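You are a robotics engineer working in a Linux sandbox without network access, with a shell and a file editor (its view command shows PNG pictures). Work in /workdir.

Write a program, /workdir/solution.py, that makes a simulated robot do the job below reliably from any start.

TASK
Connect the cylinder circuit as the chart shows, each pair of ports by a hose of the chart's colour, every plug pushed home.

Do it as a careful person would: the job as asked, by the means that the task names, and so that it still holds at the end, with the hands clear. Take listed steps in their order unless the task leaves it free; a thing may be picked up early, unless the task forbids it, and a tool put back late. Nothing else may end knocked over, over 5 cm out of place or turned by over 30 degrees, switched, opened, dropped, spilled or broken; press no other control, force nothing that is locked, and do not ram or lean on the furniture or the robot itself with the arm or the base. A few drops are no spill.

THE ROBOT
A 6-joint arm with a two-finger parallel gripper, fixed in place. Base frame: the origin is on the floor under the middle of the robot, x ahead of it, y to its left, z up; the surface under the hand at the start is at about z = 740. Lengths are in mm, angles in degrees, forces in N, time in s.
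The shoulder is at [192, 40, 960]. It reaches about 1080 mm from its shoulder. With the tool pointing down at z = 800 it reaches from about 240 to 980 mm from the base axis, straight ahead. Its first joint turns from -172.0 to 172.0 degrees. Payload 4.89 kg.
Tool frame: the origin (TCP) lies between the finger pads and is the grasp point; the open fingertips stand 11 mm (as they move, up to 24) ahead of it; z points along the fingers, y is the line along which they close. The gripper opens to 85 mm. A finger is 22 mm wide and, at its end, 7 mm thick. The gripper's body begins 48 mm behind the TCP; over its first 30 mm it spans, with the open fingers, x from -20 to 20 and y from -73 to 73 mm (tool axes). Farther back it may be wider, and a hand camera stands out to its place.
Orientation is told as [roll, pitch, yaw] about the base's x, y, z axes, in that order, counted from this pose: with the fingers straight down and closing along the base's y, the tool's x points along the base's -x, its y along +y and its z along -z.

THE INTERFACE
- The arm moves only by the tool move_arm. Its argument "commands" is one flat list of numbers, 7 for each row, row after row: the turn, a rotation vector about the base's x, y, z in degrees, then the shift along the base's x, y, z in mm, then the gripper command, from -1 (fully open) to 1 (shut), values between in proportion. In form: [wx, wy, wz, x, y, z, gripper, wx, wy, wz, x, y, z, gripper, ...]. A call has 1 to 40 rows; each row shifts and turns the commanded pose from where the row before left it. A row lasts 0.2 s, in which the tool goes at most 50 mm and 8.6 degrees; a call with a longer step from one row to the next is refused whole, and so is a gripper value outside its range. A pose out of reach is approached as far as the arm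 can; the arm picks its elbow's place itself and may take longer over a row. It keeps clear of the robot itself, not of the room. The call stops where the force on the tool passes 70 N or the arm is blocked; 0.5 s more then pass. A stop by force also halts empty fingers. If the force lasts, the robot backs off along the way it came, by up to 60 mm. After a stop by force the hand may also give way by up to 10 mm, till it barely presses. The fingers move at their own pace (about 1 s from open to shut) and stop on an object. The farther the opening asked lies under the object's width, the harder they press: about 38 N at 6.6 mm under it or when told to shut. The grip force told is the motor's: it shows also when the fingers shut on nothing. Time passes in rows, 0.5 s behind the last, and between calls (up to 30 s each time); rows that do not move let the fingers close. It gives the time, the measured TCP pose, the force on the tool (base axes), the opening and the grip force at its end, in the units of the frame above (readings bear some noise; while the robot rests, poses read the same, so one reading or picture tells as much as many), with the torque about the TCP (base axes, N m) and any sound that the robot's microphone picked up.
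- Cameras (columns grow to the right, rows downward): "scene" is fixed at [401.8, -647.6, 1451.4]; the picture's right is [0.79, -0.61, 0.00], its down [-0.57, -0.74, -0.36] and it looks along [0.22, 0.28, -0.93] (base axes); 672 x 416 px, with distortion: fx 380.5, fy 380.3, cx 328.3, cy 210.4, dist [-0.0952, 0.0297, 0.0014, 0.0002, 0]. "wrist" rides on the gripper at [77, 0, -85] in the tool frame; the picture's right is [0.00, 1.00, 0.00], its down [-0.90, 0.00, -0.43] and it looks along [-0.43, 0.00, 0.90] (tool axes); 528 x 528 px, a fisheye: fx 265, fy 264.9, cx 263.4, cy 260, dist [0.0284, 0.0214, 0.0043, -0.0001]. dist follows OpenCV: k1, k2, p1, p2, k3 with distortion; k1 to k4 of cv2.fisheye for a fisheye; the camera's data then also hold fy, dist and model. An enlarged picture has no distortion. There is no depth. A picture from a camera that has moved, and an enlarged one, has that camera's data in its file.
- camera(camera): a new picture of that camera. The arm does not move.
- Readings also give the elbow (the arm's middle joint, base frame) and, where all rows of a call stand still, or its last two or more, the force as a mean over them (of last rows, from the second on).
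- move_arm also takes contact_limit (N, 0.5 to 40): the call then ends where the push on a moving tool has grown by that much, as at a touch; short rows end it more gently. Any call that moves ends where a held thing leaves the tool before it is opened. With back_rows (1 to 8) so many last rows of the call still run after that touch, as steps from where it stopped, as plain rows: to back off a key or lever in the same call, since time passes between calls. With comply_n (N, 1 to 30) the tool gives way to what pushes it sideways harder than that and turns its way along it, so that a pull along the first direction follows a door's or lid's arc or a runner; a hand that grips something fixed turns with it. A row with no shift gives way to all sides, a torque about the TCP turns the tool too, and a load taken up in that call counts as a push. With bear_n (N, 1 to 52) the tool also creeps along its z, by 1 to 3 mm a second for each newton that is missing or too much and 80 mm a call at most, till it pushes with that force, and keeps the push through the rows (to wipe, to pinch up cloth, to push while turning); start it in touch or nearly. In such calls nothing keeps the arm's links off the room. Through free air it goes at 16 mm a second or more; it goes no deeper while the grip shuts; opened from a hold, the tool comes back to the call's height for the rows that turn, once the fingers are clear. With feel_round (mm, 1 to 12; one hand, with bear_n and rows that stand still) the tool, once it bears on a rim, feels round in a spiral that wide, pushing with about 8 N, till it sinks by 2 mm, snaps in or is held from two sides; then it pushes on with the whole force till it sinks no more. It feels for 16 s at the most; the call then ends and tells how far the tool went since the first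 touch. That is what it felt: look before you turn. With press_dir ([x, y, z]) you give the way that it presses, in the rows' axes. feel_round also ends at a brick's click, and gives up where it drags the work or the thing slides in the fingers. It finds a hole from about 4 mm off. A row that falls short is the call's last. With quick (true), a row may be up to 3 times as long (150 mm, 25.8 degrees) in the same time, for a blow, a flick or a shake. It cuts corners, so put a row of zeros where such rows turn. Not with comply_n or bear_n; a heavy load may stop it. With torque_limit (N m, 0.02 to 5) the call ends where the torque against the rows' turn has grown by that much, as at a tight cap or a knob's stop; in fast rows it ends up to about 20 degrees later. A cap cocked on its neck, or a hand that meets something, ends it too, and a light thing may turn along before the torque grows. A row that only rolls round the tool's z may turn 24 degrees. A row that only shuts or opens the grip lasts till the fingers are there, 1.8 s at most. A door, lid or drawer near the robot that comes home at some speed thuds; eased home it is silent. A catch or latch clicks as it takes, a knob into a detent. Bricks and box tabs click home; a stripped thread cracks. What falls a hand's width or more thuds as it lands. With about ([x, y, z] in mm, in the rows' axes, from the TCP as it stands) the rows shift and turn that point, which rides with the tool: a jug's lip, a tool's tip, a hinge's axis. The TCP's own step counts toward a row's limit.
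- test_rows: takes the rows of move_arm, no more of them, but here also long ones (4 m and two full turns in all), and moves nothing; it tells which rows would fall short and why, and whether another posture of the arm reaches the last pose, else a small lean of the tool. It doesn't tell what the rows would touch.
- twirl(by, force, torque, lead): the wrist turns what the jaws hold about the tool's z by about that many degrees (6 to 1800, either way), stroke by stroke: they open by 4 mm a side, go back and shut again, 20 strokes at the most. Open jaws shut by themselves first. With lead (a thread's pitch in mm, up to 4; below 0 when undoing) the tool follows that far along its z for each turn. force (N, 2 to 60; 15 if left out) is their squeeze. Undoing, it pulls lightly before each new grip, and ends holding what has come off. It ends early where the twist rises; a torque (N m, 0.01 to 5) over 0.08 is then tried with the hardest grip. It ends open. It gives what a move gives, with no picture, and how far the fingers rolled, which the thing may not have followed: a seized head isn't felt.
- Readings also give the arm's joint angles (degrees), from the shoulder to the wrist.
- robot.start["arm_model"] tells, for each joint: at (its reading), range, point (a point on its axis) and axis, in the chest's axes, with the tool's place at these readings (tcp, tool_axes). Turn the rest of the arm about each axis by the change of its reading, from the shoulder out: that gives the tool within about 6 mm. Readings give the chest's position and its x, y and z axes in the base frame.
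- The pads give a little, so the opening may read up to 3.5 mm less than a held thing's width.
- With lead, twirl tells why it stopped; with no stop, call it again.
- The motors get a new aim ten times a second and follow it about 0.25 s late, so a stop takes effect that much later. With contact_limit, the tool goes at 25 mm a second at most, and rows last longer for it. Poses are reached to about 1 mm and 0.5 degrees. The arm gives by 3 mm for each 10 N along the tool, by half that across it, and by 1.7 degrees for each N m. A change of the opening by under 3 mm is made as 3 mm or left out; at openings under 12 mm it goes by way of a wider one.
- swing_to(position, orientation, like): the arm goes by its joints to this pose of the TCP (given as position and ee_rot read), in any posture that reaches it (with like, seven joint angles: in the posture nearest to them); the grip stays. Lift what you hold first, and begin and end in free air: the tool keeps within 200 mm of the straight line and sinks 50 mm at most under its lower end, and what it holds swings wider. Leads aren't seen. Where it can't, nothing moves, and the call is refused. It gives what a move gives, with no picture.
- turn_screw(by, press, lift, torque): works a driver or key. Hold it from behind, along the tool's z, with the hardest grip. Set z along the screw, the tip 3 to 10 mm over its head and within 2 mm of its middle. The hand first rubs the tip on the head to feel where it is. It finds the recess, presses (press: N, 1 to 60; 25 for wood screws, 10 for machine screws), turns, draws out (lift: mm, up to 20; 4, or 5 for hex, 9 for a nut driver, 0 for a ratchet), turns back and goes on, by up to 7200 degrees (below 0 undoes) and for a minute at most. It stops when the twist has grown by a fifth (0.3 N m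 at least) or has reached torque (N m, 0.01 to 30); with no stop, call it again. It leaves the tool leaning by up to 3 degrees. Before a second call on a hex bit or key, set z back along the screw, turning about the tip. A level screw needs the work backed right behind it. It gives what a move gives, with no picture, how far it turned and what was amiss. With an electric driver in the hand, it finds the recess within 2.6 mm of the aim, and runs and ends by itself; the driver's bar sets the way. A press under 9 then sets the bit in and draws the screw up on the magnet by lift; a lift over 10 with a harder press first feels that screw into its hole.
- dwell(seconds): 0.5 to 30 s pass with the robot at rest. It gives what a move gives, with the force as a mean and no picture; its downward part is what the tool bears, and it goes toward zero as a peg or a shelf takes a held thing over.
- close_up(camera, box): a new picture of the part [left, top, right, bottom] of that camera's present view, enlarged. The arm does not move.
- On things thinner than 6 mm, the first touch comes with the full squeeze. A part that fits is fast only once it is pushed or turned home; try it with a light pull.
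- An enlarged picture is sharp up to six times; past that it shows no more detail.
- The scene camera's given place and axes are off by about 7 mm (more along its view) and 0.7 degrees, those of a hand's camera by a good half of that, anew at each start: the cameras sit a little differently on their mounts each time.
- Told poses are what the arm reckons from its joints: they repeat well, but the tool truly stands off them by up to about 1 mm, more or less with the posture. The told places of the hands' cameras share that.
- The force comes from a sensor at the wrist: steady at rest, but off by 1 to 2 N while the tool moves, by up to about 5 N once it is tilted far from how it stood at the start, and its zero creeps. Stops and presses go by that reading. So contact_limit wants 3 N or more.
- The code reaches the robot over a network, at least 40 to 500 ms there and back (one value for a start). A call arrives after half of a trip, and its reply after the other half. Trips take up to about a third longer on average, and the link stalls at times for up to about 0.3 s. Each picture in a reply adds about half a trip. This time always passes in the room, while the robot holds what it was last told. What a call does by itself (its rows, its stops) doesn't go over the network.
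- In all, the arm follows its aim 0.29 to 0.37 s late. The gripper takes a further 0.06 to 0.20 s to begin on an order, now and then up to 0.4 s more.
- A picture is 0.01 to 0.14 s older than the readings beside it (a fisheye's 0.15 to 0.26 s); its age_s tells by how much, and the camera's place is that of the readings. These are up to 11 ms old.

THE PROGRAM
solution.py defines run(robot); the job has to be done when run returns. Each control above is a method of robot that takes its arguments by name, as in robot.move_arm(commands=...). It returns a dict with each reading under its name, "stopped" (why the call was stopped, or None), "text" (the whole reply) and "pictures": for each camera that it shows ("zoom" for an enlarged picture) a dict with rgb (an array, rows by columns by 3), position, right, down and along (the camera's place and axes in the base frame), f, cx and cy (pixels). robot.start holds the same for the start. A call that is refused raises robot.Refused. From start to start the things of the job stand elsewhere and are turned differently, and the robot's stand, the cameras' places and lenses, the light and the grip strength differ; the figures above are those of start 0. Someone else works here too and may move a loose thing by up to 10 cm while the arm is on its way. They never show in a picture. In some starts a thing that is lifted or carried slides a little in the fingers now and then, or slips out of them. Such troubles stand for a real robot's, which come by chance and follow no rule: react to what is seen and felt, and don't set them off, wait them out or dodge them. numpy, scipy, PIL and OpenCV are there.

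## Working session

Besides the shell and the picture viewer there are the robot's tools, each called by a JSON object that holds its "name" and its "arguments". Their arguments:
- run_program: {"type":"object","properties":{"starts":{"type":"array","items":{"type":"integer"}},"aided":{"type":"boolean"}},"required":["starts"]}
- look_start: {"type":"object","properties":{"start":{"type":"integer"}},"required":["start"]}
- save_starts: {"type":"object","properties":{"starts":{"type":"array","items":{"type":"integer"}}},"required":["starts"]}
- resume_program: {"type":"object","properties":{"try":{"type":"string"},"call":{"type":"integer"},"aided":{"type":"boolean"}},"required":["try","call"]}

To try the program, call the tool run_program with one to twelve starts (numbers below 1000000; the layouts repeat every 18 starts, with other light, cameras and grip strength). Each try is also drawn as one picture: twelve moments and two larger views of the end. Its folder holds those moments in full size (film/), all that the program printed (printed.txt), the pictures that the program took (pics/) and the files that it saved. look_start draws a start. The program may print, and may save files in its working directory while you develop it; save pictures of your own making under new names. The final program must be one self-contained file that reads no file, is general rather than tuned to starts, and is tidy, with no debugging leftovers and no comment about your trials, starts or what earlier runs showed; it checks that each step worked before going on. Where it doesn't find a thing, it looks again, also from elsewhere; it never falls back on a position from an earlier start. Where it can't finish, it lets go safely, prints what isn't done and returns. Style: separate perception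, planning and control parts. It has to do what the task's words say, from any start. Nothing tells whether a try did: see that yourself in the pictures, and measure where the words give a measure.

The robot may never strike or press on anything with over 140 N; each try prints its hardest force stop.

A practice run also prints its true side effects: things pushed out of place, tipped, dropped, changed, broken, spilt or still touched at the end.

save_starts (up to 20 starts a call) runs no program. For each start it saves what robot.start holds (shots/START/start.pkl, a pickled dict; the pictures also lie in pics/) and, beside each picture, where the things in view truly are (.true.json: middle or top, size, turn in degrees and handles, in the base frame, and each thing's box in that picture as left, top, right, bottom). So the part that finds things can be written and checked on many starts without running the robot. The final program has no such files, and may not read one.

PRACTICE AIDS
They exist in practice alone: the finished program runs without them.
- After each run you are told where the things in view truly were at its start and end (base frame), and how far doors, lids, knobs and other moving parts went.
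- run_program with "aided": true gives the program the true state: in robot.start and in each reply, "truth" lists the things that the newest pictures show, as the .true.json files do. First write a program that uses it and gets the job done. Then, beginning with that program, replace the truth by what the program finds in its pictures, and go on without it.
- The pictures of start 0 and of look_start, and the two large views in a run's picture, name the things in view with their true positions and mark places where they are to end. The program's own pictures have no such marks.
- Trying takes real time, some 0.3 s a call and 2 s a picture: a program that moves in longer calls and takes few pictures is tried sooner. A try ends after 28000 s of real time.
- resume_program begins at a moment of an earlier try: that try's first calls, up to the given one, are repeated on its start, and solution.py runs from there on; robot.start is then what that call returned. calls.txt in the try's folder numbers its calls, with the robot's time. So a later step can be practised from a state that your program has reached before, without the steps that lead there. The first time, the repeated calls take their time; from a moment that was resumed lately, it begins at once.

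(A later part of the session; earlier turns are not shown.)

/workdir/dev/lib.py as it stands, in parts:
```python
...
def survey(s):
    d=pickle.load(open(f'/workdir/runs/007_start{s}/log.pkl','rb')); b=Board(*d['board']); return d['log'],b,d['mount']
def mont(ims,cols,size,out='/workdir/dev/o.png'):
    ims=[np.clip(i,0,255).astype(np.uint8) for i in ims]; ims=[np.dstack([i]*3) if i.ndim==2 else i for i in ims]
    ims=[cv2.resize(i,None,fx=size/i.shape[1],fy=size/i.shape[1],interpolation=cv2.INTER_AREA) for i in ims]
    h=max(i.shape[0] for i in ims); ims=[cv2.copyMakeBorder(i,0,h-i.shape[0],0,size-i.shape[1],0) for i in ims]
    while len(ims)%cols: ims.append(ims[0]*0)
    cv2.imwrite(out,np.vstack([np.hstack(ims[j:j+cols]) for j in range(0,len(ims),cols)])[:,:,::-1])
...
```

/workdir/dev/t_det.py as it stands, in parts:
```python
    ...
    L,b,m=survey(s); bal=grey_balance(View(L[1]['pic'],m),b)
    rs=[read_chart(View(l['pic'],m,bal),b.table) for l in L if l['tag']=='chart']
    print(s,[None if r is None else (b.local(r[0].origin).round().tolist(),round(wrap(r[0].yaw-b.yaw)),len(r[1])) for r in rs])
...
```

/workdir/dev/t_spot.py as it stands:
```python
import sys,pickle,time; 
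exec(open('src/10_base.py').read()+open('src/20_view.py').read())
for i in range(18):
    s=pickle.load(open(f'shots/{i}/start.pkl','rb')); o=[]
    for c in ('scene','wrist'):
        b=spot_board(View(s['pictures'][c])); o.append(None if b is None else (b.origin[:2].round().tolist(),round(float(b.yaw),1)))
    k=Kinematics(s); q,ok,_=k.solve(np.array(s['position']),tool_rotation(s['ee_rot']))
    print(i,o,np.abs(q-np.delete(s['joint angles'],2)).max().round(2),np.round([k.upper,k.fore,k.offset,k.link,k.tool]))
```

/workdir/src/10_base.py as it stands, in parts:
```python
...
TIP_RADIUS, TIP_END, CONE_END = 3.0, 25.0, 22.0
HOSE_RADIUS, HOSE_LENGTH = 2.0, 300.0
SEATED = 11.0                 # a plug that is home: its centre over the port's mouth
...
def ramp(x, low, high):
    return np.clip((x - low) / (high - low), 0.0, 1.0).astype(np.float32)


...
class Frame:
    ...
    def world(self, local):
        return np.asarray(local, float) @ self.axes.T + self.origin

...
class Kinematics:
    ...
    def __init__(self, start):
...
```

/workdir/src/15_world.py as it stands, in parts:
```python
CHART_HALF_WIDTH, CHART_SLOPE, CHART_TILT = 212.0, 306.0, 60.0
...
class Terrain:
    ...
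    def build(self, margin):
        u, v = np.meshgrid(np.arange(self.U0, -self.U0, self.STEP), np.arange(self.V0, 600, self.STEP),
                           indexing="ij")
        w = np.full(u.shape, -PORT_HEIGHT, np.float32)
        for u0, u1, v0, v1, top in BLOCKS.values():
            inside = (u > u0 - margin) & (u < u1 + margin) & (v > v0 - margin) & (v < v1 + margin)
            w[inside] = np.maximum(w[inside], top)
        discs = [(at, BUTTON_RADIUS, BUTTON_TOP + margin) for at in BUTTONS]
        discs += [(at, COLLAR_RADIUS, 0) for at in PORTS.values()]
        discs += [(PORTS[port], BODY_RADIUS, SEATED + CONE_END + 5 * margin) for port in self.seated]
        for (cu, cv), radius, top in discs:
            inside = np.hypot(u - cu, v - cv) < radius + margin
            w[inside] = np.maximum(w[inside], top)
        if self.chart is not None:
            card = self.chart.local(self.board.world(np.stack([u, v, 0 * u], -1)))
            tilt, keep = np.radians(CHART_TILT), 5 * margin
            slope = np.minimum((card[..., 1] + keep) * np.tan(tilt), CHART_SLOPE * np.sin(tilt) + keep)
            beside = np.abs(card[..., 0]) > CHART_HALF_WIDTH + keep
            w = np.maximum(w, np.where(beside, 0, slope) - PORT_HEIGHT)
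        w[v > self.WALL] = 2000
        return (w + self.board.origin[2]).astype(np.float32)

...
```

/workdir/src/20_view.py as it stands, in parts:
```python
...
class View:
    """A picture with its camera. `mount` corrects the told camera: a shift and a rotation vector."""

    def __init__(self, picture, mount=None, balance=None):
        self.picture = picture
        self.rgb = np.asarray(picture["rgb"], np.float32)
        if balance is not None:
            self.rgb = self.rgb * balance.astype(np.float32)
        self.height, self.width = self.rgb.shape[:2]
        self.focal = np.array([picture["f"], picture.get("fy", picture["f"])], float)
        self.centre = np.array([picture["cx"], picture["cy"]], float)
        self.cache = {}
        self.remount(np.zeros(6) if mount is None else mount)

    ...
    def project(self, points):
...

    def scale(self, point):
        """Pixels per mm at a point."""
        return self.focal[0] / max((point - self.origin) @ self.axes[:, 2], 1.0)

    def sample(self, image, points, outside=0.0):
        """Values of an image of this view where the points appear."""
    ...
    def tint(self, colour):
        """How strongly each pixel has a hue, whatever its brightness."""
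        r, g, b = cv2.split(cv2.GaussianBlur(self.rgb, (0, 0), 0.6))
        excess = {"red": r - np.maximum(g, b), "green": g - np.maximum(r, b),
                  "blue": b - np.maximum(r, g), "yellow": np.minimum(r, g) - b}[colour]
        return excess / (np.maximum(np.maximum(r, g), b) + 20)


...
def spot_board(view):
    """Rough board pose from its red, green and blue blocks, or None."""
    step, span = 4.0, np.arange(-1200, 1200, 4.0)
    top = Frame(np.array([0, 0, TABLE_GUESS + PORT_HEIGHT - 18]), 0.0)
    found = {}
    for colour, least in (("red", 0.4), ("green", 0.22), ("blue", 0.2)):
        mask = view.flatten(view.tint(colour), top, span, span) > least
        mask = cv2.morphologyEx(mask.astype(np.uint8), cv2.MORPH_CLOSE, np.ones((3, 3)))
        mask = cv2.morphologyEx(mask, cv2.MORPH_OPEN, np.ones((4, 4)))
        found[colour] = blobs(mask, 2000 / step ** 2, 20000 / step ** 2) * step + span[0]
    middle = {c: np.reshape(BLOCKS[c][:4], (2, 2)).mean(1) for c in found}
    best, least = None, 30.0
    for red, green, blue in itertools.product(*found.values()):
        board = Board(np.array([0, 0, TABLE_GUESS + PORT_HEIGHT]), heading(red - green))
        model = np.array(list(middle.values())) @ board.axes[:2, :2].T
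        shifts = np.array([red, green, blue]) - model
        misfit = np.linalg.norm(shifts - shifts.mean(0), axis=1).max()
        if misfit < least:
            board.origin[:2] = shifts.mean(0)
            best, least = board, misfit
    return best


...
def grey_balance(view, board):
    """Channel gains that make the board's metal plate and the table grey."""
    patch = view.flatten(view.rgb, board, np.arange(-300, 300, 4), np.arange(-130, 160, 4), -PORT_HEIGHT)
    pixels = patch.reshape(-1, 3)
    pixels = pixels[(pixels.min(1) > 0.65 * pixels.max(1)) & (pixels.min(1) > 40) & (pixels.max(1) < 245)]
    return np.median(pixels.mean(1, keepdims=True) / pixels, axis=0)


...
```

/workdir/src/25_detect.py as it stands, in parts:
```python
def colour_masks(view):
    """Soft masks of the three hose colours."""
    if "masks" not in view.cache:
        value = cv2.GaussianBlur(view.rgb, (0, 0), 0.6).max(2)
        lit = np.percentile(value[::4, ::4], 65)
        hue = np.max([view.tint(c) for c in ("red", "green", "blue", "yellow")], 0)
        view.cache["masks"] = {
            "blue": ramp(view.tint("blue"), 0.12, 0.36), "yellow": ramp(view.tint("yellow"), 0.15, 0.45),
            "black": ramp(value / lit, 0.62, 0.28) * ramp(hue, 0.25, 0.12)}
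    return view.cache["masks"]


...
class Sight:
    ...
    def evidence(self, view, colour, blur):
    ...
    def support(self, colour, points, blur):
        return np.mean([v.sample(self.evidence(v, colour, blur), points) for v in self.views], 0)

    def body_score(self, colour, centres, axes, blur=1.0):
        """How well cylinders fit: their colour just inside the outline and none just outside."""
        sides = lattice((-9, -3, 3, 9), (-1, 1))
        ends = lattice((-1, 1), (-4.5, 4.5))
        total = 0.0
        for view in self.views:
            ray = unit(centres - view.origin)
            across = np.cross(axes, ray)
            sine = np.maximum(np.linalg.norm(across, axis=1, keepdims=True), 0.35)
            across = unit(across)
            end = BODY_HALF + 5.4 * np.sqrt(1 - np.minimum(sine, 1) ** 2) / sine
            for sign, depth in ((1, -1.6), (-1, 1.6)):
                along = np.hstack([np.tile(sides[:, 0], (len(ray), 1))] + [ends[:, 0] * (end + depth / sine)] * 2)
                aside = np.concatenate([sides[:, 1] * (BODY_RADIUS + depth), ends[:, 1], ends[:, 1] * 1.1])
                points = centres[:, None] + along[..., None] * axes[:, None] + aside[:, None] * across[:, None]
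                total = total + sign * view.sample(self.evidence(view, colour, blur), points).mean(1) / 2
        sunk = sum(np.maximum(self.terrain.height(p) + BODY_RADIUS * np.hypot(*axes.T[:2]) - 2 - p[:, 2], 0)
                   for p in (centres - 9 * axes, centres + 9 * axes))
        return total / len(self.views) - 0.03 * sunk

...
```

View /workdir/dev/o.png

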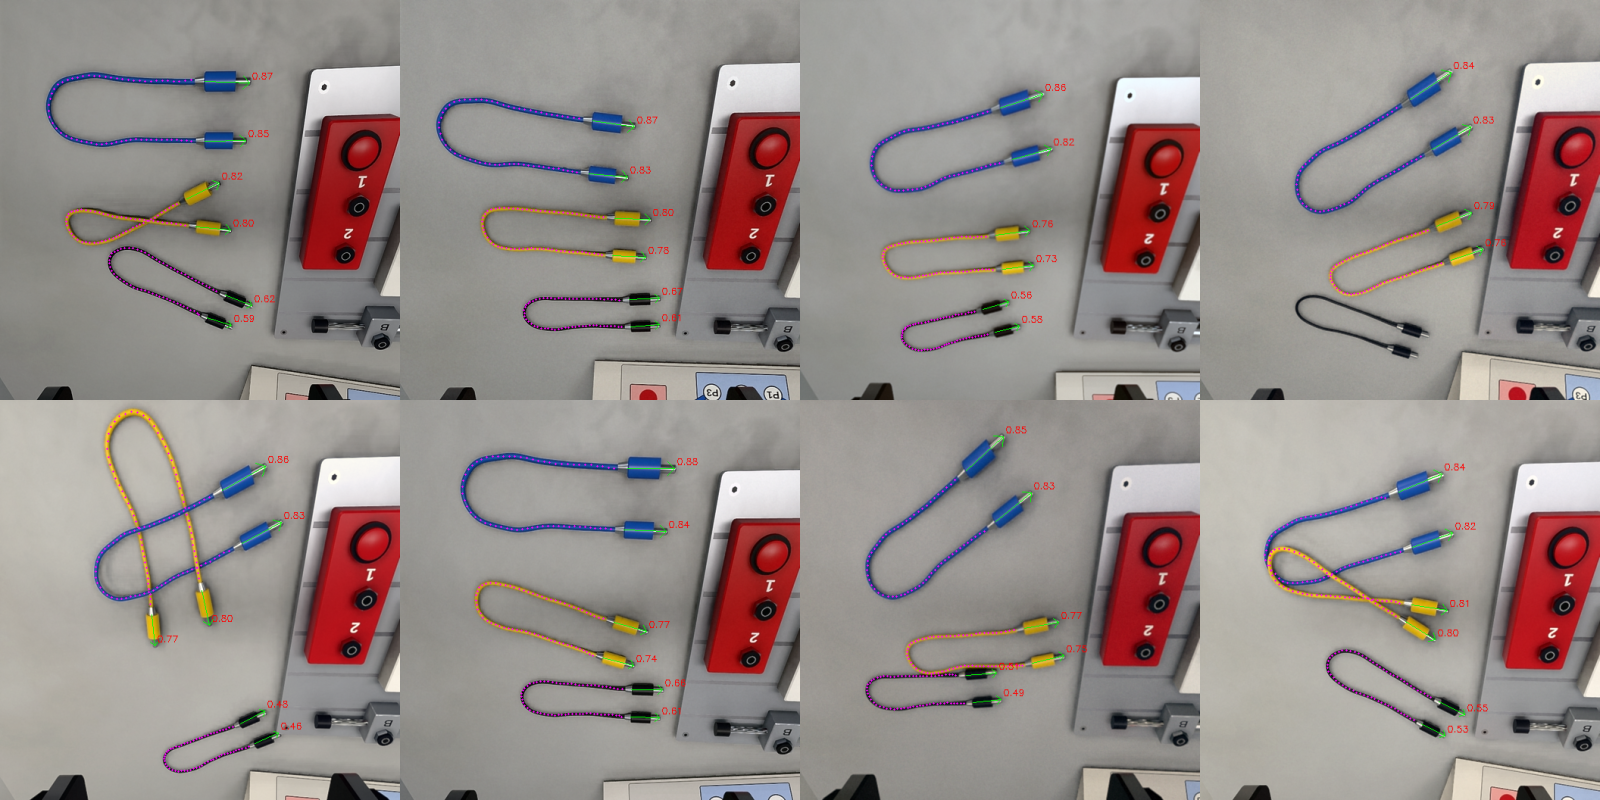

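```bash
cd /workdir
python3 - <<'E'
exec(open('/workdir/dev/lib.py').read())
ims=[]
for s in (4,7,8,12):
    L,b,m=survey(s); bal=grey_balance(View(L[1]['pic'],m),b)
    t=[t for t in L[0]['truth'] if t['name']=='black hose plug'][0]
    for l in [l for l in L if l['tag']=='side-1']:
        v=View(l['pic'],m,bal); x,y=v.project(t['centre']).astype(int); c=lambda im: cv2.resize(cv2.getRectSubPix(im,(70,70),(int(x),int(y))),None,fx=3,fy=3,interpolation=cv2.INTER_NEAREST)
        ims+=[c(np.clip(v.rgb,0,255).astype(np.uint8)),c(colour_masks(v)['black'])*255]
    print(s,np.percentile(v.rgb.max(2),65),v.rgb[y-10:y+11,x].max(1).round(), v.rgb[y,x].round())
mont(ims,6,210)
E
```

```text
4 163.51862 [48. 49. 48. 33. 14.  9. 10. 14. 17. 14. 17. 18. 22. 29. 30. 25. 20. 15.
 14. 15. 12.] [ 4. 10. 17.]
7 169.95325 [ 92.  84.  78.  73.  42.  12.  13.  16.  18.  20.  22.  25.  21.  18.
  16.  15.  14.  13.  53. 109. 107.] [12. 15. 22.]
8 139.30583 [ 90.  86.  55.  22.  27.   4.   5.   8.   9.  11.  12.  22.  45.  40.
  14.   8.   6.  14.  83. 123. 110.] [10. 12. 12.]
12 133.8092 [29. 24. 31. 30. 29. 29. 27. 28. 29. 30. 30. 26. 27. 25. 23. 25. 25. 23.
 22. 21. 21.] [18. 23. 30.]
```

View /workdir/dev/o.png

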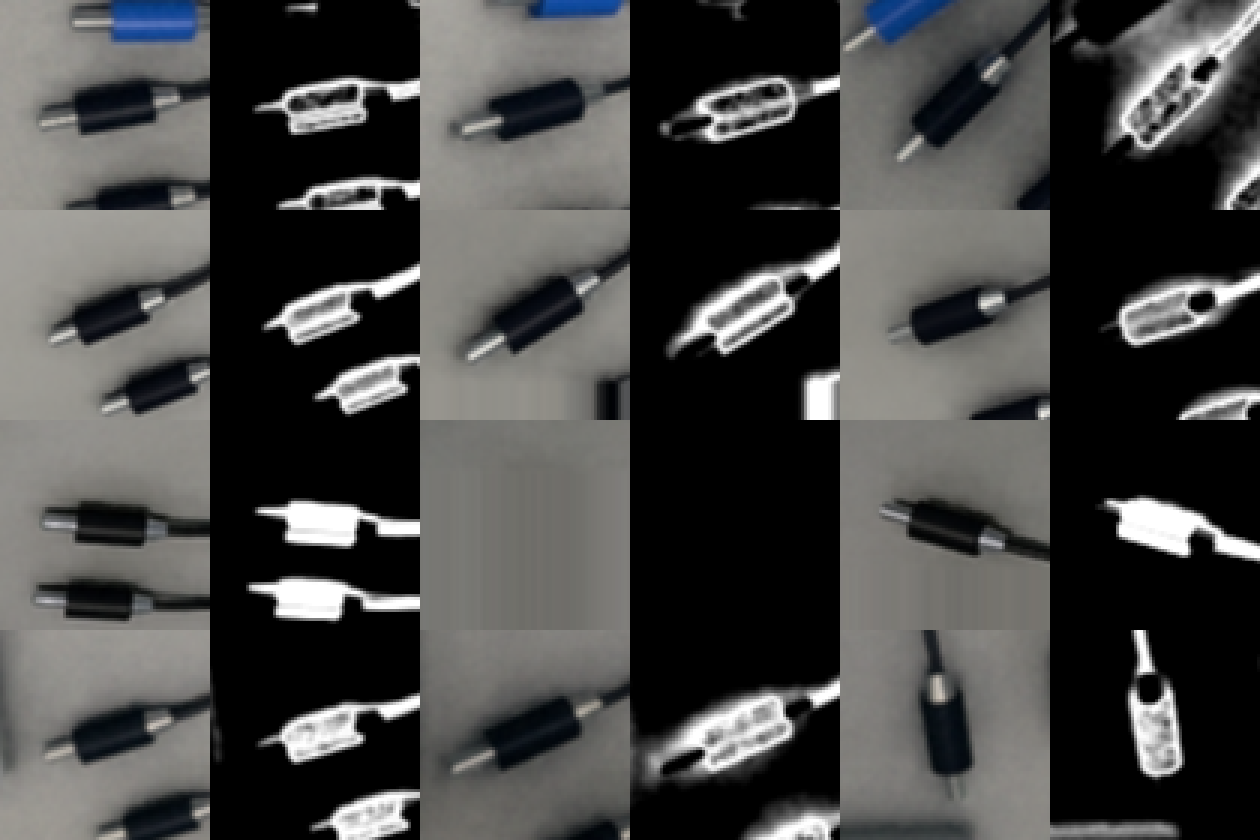

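```bash
cd /workdir; python3 - <<'E'
import re
def sub(f,a,b):
    s=open(f).read(); assert a in s,(f,a); open(f,'w').write(s.replace(a,b))
f='src/25_detect.py'
s=open(f).read(); i=s.index('        value = cv2.GaussianBlur(view.rgb'); j=s.index('    return view.cache["masks"]')
s=s[:i]+'''        smooth = cv2.GaussianBlur(view.rgb, (0, 0), 0.6)
        value, chroma = smooth.max(2), np.ptp(smooth, axis=2)
        reach = int(24 * view.scale(view.target)) | 1
        around = cv2.morphologyEx(value, cv2.MORPH_CLOSE, np.ones((reach, reach)))
        lit = np.percentile(value[::4, ::4], 65)
        view.cache["masks"] = {
            "blue": ramp(view.tint("blue"), 0.12, 0.32), "yellow": ramp(view.tint("yellow"), 0.12, 0.4),
            "black": ramp(value / np.clip(around, 0.6 * lit, 1.1 * lit), 0.6, 0.3) * ramp(chroma, 36, 22)}
'''+s[j:]
open(f,'w').write(s)
sub(f,'''        return np.mean([v.sample(self.evidence(v, colour, blur), points) for v in self.views], 0)
''','''        return self.pool([v.sample(self.evidence(v, colour, blur), points, np.nan) for v in self.views])

    def pool(self, values):
        """The mean over the views that show a place; few such views count for less."""
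        values = np.array(values)
        return np.nansum(values, 0) / np.maximum(np.isfinite(values).sum(0), min(3, len(self.views)))
''')
sub(f,'''        total = 0.0
        for view in self.views:
''','''        fits = []
        for view in self.views:
            if not view.shows(centres[0]):
                continue
            total = 0.0
''')
sub(f,'''points).mean(1) / 2
''','''points).mean(1) / 2
            fits.append(total)
''')
sub(f,"return total / len(self.views) - 0.03 * sunk","return self.pool(fits) - 0.03 * sunk")
f='src/20_view.py'
sub(f,"(np.maximum(np.maximum(r, g), b) + 20)","(np.maximum(np.maximum(r, g), b) + 30)")
sub(f,'''    def __init__(self, picture, mount=None, balance=None):
        self.picture = picture
''','''    def __init__(self, picture, mount=None, balance=None, target=None, hand=None):
        self.picture = picture
        self.target = target          # the point it was aimed at
        self.hand = hand              # tool position, tool axes and finger gap when it was taken
''')
sub(f,'''    def scale(self''','''    def shows(self, point):
        x, y = self.project(point)
        return 0 < x < self.width and 0 < y < self.height

    def scale(self''')
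sub(f,'''(("red", 0.4), ("green", 0.22), ("blue", 0.2))''','''(("red", 0.3), ("green", 0.16), ("blue", 0.13))''')
f='src/15_world.py'
sub(f,"BUTTON_TOP + margin)","BUTTON_TOP + 3)"); sub(f,"SEATED + CONE_END + 5 * margin","SEATED + CONE_END + 3"); sub(f,"np.radians(CHART_TILT), 5 * margin","np.radians(CHART_TILT), margin + 10")
sub('src/10_base.py',"2.0, 300.0","2.0, 305.0")
sub('dev/t_det.py',"View(l['pic'],m,bal),b.table","View(l['pic'],m,bal,b.world((0,270,60))),b.table")
E
python3 dev/t_spot.py | cut -c1-70 | grep None; python3 dev/t_det.py | sed -E 's/ [ul]0\.[^ ]*( [-0-9. ]*\])?//g' | cut -c1-150
```

```text
5 [([533.0, -304.0], -135.6), None] 0.05 [425. 392. 134. 100. 242.]
8 [None, ([510.0, -434.0], -135.5)] 0.12 [425. 392. 134. 100. 242.]
12 [([686.0, -400.0], -134.8), None] 0.08 [425. 392. 134. 100. 242.]
13 [([578.0, -479.0], -136.4), None] 0.06 [425. 392. 134. 100. 242.]
17 [([568.0, -274.0], -134.9), None] 0.03 [425. 392. 134. 100. 242.]
0 [([8.0, 252.0, -49.0], -10, 7), ([8.0, 252.0, -49.0], -10, 7)]
  3 1.2s a0.62/0.00/295[1.5 -1.0 -3 0]
  3 1.1s a0.70/0.86/300 a0.67/0.86/300
1 [([92.0, 205.0, -49.0], 1, 7), ([92.0, 205.0, -49.0], 1, 7)]
  3 1.3s a0.66/0.84/310[1.1 -0.1 -3 -1] a0.65/0.84/310[1.0 0.3 0 0]
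  3 0.9s a0.71/0.85/305 a0.68/0.85/305
2 [([-3.0, 218.0, -49.0], 5, 7), ([-3.0, 218.0, -49.0], 5, 7)]
  3 1.3s a0.71/0.70/310[1.1 0.1 -1 -2] a0.66/0.70/310[1.6 0.2 2 -3]
  3 1.0s a0.68/0.58/300 a0.66/0.58/300
4 [([-1.0, 213.0, -49.0], -7, 7), ([-0.0, 213.0, -49.0], -7, 7)]
  3 1.3s a0.66/0.73/320[1.6 0.2 -3 0] a0.64/0.73/320[1.3 1.6 15 -24]
  3 1.0s a0.63/0.76/305 a0.61/0.76/305
7 [([9.0, 251.0, -49.0], -4, 7), ([9.0, 251.0, -49.0], -4, 7)]
  3 1.2s a0.60/0.00/305[2.0 0.6 0 -6]
  3 1.0s a0.67/0.58/290 a0.64/0.58/290
8 [([82.0, 223.0, -49.0], 9, 7), ([82.0, 223.0, -49.0], 9, 7)]
  3 1.0s
  3 0.9s a0.69/0.84/305 a0.67/0.84/305
12 [([-44.0, 228.0, -49.0], 0, 7), ([-44.0, 228.0, -49.0], 0, 7)]
  3 1.2s a0.64/0.71/315[1.0 0.9 4 -15] a0.64/0.71/315[1.4 1.0 8 -14]
  3 0.9s a0.67/0.75/300 a0.64/0.75/300
17 [([3.0, 237.0, -49.0], -10, 7), ([3.0, 237.0, -49.0], -10, 7)]
  3 1.1s a0.64/0.76/310[1.5 0.3 -5 6] a0.64/0.76/310[1.6 0.3 -1 5]
  3 1.0s a0.66/0.82/305 a0.64/0.82/305
[('P1', 'green 1', 'blue'), ('P2', 'valve 1', 'blue'), ('P3', 'red 1', 'blue'), ('green 2', 'valve 14', 'yellow'), ('red 2', 'valve 12', 'yellow'), ('
```

```bash
cd /workdir && ls -la . src dev && cat src/10_base.py src/15_world.py
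```

```text
.:
total 56
drwxr-xr-x  8 agent agent  4096 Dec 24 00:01 .
drwxr-xr-x 22 root  root   4096 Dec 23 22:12 ..
drwxr-xr-x  2 agent agent  4096 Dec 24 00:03 dev
drwxr-xr-x  2 agent agent  4096 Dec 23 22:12 pics
drwxr-xr-x 15 agent agent  4096 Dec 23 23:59 runs
drwxr-xr-x 20 agent agent  4096 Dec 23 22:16 shots
-rw-r--r--  1 agent agent 18595 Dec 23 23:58 solution.py
drwxr-xr-x  2 agent agent  4096 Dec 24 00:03 src
drwxr-xr-x  3 agent agent  4096 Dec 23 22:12 start0

dev:
total 16844
drwxr-xr-x 2 agent agent    4096 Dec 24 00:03 .
drwxr-xr-x 8 agent agent    4096 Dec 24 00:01 ..
-rw-r--r-- 1 agent agent    3827 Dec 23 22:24 ba.py
-rw-r--r-- 1 agent agent    1137 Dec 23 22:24 ba0.pkl
-rw-r--r-- 1 agent agent    3852 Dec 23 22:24 base.py
-rw-r--r-- 1 agent agent    3134 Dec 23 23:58 collect.py
-rw-r--r-- 1 agent agent    1784 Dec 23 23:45 exp.py
-rw-r--r-- 1 agent agent    1331 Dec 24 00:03 lib.py
-rwxr-xr-x 1 agent agent     645 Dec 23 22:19 m.py
-rw-r--r-- 1 agent agent     932 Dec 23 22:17 mont.py
-rw-r--r-- 1 agent agent 2481368 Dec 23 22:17 ms0.png
-rw-r--r-- 1 agent agent 2463318 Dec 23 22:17 ms1.png
-rw-r--r-- 1 agent agent 2396234 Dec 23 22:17 ms2.png
-rw-r--r-- 1 agent agent 2447426 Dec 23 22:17 mw0.png
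-rw-r--r-- 1 agent agent 2470564 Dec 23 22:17 mw1.png
-rw-r--r-- 1 agent agent 2456556 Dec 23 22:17 mw2.png
-rw-r--r-- 1 agent agent 1660130 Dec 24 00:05 o.png
-rw-r--r-- 1 agent agent  801844 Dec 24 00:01 o2.png
-rw-r--r-- 1 agent agent    2080 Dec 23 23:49 rect.py
-rw-r--r-- 1 agent agent    1247 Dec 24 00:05 t_det.py
-rw-r--r-- 1 agent agent     544 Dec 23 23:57 t_spot.py

src:
total 52
drwxr-xr-x 2 agent agent  4096 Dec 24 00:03 .
drwxr-xr-x 8 agent agent  4096 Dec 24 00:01 ..
-rw-r--r-- 1 agent agent  6448 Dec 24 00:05 10_base.py
-rw-r--r-- 1 agent agent  4301 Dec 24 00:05 15_world.py
-rw-r--r-- 1 agent agent  9429 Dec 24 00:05 20_view.py
-rw-r--r-- 1 agent agent 13505 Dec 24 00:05 25_detect.py
"""Plumb a pneumatic training board as its chart shows.

A plug lies flat and has to go in upright, so the hand takes it leaning over the
hose, pitches through a right angle and pushes it home leaning the other way.

Parts: models of kit and robot, perception, planning, control, and the job itself.
Lengths are in mm, angles in degrees, forces in N.
"""
import itertools
from dataclasses import dataclass, field

import cv2
import numpy as np
from scipy import ndimage
from scipy.optimize import least_squares
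from scipy.spatial import cKDTree
from scipy.spatial.transform import Rotation

# =============================================================================
# Models of the kit and the robot
# =============================================================================

# Board frame: origin on the mouth of valve port 1, u from the green to the red
# valve, v towards the cylinder, w up.
PORTS = {
    "P1": (-46, -92), "P2": (0, -92), "P3": (46, -92),
    "green 1": (-138, -35), "green 2": (-138, 13), "red 1": (138, -35), "red 2": (138, 13),
    "valve 1": (0, 0), "valve 14": (-68, 16), "valve 12": (68, 16),
    "valve 4": (-26, 50), "valve 2": (26, 50), "A": (-108, 130), "B": (68, 130),
}
BLOCKS = {  # u from, u to, v from, v to, w of the top
    "plate": (-190, 190, -133, 157, -37),
    "green": (-175, -121, -102, 33, -12), "red": (121, 175, -102, 33, -12),
    "blue": (-69, 69, -124, -77, -12), "valve": (-86, 86, -28, 67, -12),
    "rear cap": (-125, -91, 100, 144, -12), "front cap": (51, 85, 100, 144, -12),
    "barrel": (-91, 51, 111, 133, -13), "rod": (85, 127, 117, 127, -19),
    "knob": (127, 149, 112, 132, -14), "inlet": (-92, -69, -110, -90, -14),
}
BUTTONS = ((-148, -80), (148, -80))
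BUTTON_RADIUS, BUTTON_TOP = 17, -2
COLLAR_RADIUS, RING_RADIUS = 10.5, 3.7
PORT_HEIGHT = 49.4            # port mouths over the table
TABLE_GUESS = 740.0

# A plug is placed by the middle of its coloured body; its axis points to the tip.
BODY_RADIUS, BODY_HALF = 7.0, 13.0
TIP_RADIUS, TIP_END, CONE_END = 3.0, 25.0, 22.0
HOSE_RADIUS, HOSE_LENGTH = 2.0, 305.0
SEATED = 11.0                 # a plug that is home: its centre over the port's mouth
COLOURS = ("blue", "yellow", "black")

UP = np.array([0.0, 0.0, 1.0])
TOOL_DOWN = np.diag([-1.0, 1.0, -1.0])
CAMERA_AT = np.array([77.0, 0.0, -85.0])
FULL_GAP = 85.0


def unit(v):
    v = np.asarray(v, float)
    return v / np.maximum(np.linalg.norm(v, axis=-1, keepdims=True), 1e-9)


def wrap(angle):
    return (angle + 180.0) % 360.0 - 180.0


def heading(v):
    return np.degrees(np.arctan2(v[..., 1], v[..., 0]))


def level(angle):
    """Horizontal unit vector(s) of a heading."""
    a = np.radians(angle)
    return np.stack([np.cos(a), np.sin(a), np.zeros_like(a)], -1)


def turn(axis, angle):
    return Rotation.from_rotvec(unit(axis) * angle, degrees=True).as_matrix()


def tool_rotation(angles):
    """Tool axes (columns) for [roll, pitch, yaw]; takes a stack of them as well."""
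    return Rotation.from_euler("xyz", angles, degrees=True).as_matrix() @ TOOL_DOWN


def tool_angles(rot):
    return Rotation.from_matrix(rot @ TOOL_DOWN).as_euler("xyz", degrees=True)


def lattice(*axes):
    """All combinations of the given coordinates, one per row."""
    return np.stack(np.meshgrid(*axes, indexing="ij"), -1).reshape(-1, len(axes)).astype(float)


def ramp(x, low, high):
    return np.clip((x - low) / (high - low), 0.0, 1.0).astype(np.float32)


@dataclass
class Frame:
    """A level frame: an origin and the heading of its first axis."""
    origin: np.ndarray
    yaw: float

    @property
    def axes(self):
        return turn(UP, self.yaw)

    def world(self, local):
        return np.asarray(local, float) @ self.axes.T + self.origin

    def local(self, world):
        return (np.asarray(world, float) - self.origin) @ self.axes


class Board(Frame):
    @property
    def table(self):
        return self.origin[2] - PORT_HEIGHT

    def port(self, name):
        return self.world((*PORTS[name], 0))


class Kinematics:
    """Closed-form joint angles of the six-joint arm in its elbow-up, wrist-up posture."""

    def __init__(self, start):
        model = start["arm_model"]
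        point, axis = np.array(model["point"], float), np.array(model["axis"], float)
        side = axis[1]

        def in_plane(v):
            return np.linalg.norm(v - (v @ side) * side)

        self.base = np.array(start["chest position"], float) + point[0]
        self.upper, self.fore = in_plane(point[3] - point[1]), in_plane(point[4] - point[3])
        self.offset = (point[5] - point[0]) @ side
        self.link = abs((point[6] - point[5]) @ axis[5])
        self.tool = (np.array(model["tcp"]) - point[5]) @ axis[6]
        self.limits = np.array(model["range"], float)[[0, 1, 3, 4, 5, 6]]

    def solve(self, pos, rot):
        """Joint angles, whether they are usable, and points on the links, for stacks of poses."""
        z = rot[..., 2]
        wrist = pos - self.tool * z - self.base
        reach = np.maximum(np.hypot(wrist[..., 0], wrist[..., 1]), 1e-6)
        q1 = heading(wrist) - np.degrees(np.arcsin(np.clip(self.offset / reach, -1, 1)))
        out, side = level(q1), level(q1 + 90)
        pitch = np.arctan2(-np.sum(z * out, -1), -z[..., 2])
        link = np.cos(pitch)[..., None] * out - np.sin(pitch)[..., None] * UP
        joint4 = wrist - self.link * link
        a, b = np.sum(joint4 * out, -1), joint4[..., 2]
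        cos3 = (a * a + b * b - self.upper ** 2 - self.fore ** 2) / (2 * self.upper * self.fore)
        q3 = np.arccos(np.clip(cos3, -1, 1))
        q2 = np.arctan2(a, b) - np.arctan2(self.fore * np.sin(q3), self.upper + self.fore * np.cos(q3))
        q5 = np.arccos(np.clip(np.sum(z * side, -1), -1, 1))
        q6 = np.arctan2(np.sum(rot[..., 0] * np.cross(link, z), -1), -np.sum(rot[..., 0] * link, -1))
        q = np.stack([wrap(q1)] + [np.degrees(x) for x in (q2, q3, q2 + q3 - pitch, q5, q6)], -1)
        margin = np.array([5, 3, 12, 5, 5, 3])
        ok = np.all((q > self.limits[:, 0] + margin) & (q < self.limits[:, 1] - margin), -1)
        ok &= (reach > self.offset + 110) & (q[..., 4] > 18) & (q[..., 4] < 162)
        forearm = joint4 - self.offset * side
        elbow = self.upper * (np.sin(q2)[..., None] * out + np.cos(q2)[..., None] * UP)
        links = np.stack([wrist, wrist - 45 * z, joint4, forearm, 0.7 * forearm + 0.3 * elbow], -2)
        return q, ok, links + self.base


CHART_HALF_WIDTH, CHART_SLOPE, CHART_TILT = 212.0, 306.0, 60.0
CHART_SCALE, CHART_ORIGIN = 0.9, 130.3    # of the drawn board; valve port 1 from the card's foot


class Chart(Frame):
    """The tent card; its origin is the middle of its front foot."""

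    def drawn(self, u, v):
        """Where the card shows a place of the board."""
        rise = CHART_ORIGIN + CHART_SCALE * v
        tilt = np.radians(CHART_TILT)
        return self.world((CHART_SCALE * u, rise * np.cos(tilt), rise * np.sin(tilt)))


@dataclass(eq=False)
class Plug:
    colour: str
    centre: np.ndarray
    axis: np.ndarray
    score: float = 1.0
    port: str = None                  # where it is seated
    partner: "Plug" = field(default=None, repr=False)
    hose: np.ndarray = field(default=None, repr=False)   # points from its rear onwards

    def at(self, along):
        return self.centre + np.multiply.outer(along, self.axis)


class Terrain:
    """Heights of everything rigid: table, board, chart and seated plugs."""
    STEP, U0, V0 = 2.0, -760.0, -300.0
    WALL, TABLE_HALF = 470.0, 560.0

    def __init__(self, board, front_edge, chart=None):
        self.board, self.front_edge, self.chart = board, front_edge, chart
        self.seated = {}              # port -> colour
        self.maps = {}

    def seat(self, port, colour):
        if colour is None:
            self.seated.pop(port, None)
        else:
            self.seated[port] = colour
        self.maps = {}

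    def seated_plug(self, port):
        return Plug(self.seated[port], self.board.port(port) + SEATED * UP, -UP, port=port)

    def build(self, margin):
        u, v = np.meshgrid(np.arange(self.U0, -self.U0, self.STEP), np.arange(self.V0, 600, self.STEP),
                           indexing="ij")
        w = np.full(u.shape, -PORT_HEIGHT, np.float32)
        for u0, u1, v0, v1, top in BLOCKS.values():
            inside = (u > u0 - margin) & (u < u1 + margin) & (v > v0 - margin) & (v < v1 + margin)
            w[inside] = np.maximum(w[inside], top)
        discs = [(at, BUTTON_RADIUS, BUTTON_TOP + 3) for at in BUTTONS]
        discs += [(at, COLLAR_RADIUS, 0) for at in PORTS.values()]
        discs += [(PORTS[port], BODY_RADIUS, SEATED + CONE_END + 3) for port in self.seated]
        for (cu, cv), radius, top in discs:
            inside = np.hypot(u - cu, v - cv) < radius + margin
            w[inside] = np.maximum(w[inside], top)
        if self.chart is not None:
            card = self.chart.local(self.board.world(np.stack([u, v, 0 * u], -1)))
            tilt, keep = np.radians(CHART_TILT), margin + 10
            slope = np.minimum((card[..., 1] + keep) * np.tan(tilt), CHART_SLOPE * np.sin(tilt) + keep)
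            beside = np.abs(card[..., 0]) > CHART_HALF_WIDTH + keep
            w = np.maximum(w, np.where(beside, 0, slope) - PORT_HEIGHT)
        w[v > self.WALL] = 2000
        return (w + self.board.origin[2]).astype(np.float32)

    def height(self, points, margin=0.0):
        """The top of what stands at the points' places, widened by a margin."""
        if margin not in self.maps:
            self.maps[margin] = self.build(margin)
        grid, local = self.maps[margin], self.board.local(points)
        i = np.clip(np.rint((local[..., 0] - self.U0) / self.STEP).astype(int), 0, grid.shape[0] - 1)
        j = np.clip(np.rint((local[..., 1] - self.V0) / self.STEP).astype(int), 0, grid.shape[1] - 1)
        return grid[i, j]

    def from_edge(self, points):
        """Distance from the table's front edge, positive on the table."""
        local = self.board.local(points)
        return local[..., 1] - self.front_edge[0] - self.front_edge[1] * local[..., 0]


def hand_boxes(gap):
    """The hand as boxes in the tool frame: x from, x to, y from, y to, z from, z to."""
    g = gap / 2
    tip = 24 - 13 * (gap / FULL_GAP) ** 2.5
    finger = [(-11, 11, g, g + 7.5, tip - 38, tip), (-11, 11, g + 7, g + 14, tip - 40, tip - 6),
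              (-19, 19, g + 3, min(g + 34, 70), -48, tip - 37), (-20, 20, g + 20, min(g + 56, 73), -72, -38)]
    mirrored = [(x0, x1, -y1, -y0, z0, z1) for x0, x1, y0, y1, z0, z1 in finger]
    body = [(-20, 20, -42, 42, -98, -48), (-55, -32, -17, 17, -118, -79), (37, 70, -6, 6, -123, -99)]
    return np.array(finger + mirrored + body, float)
```

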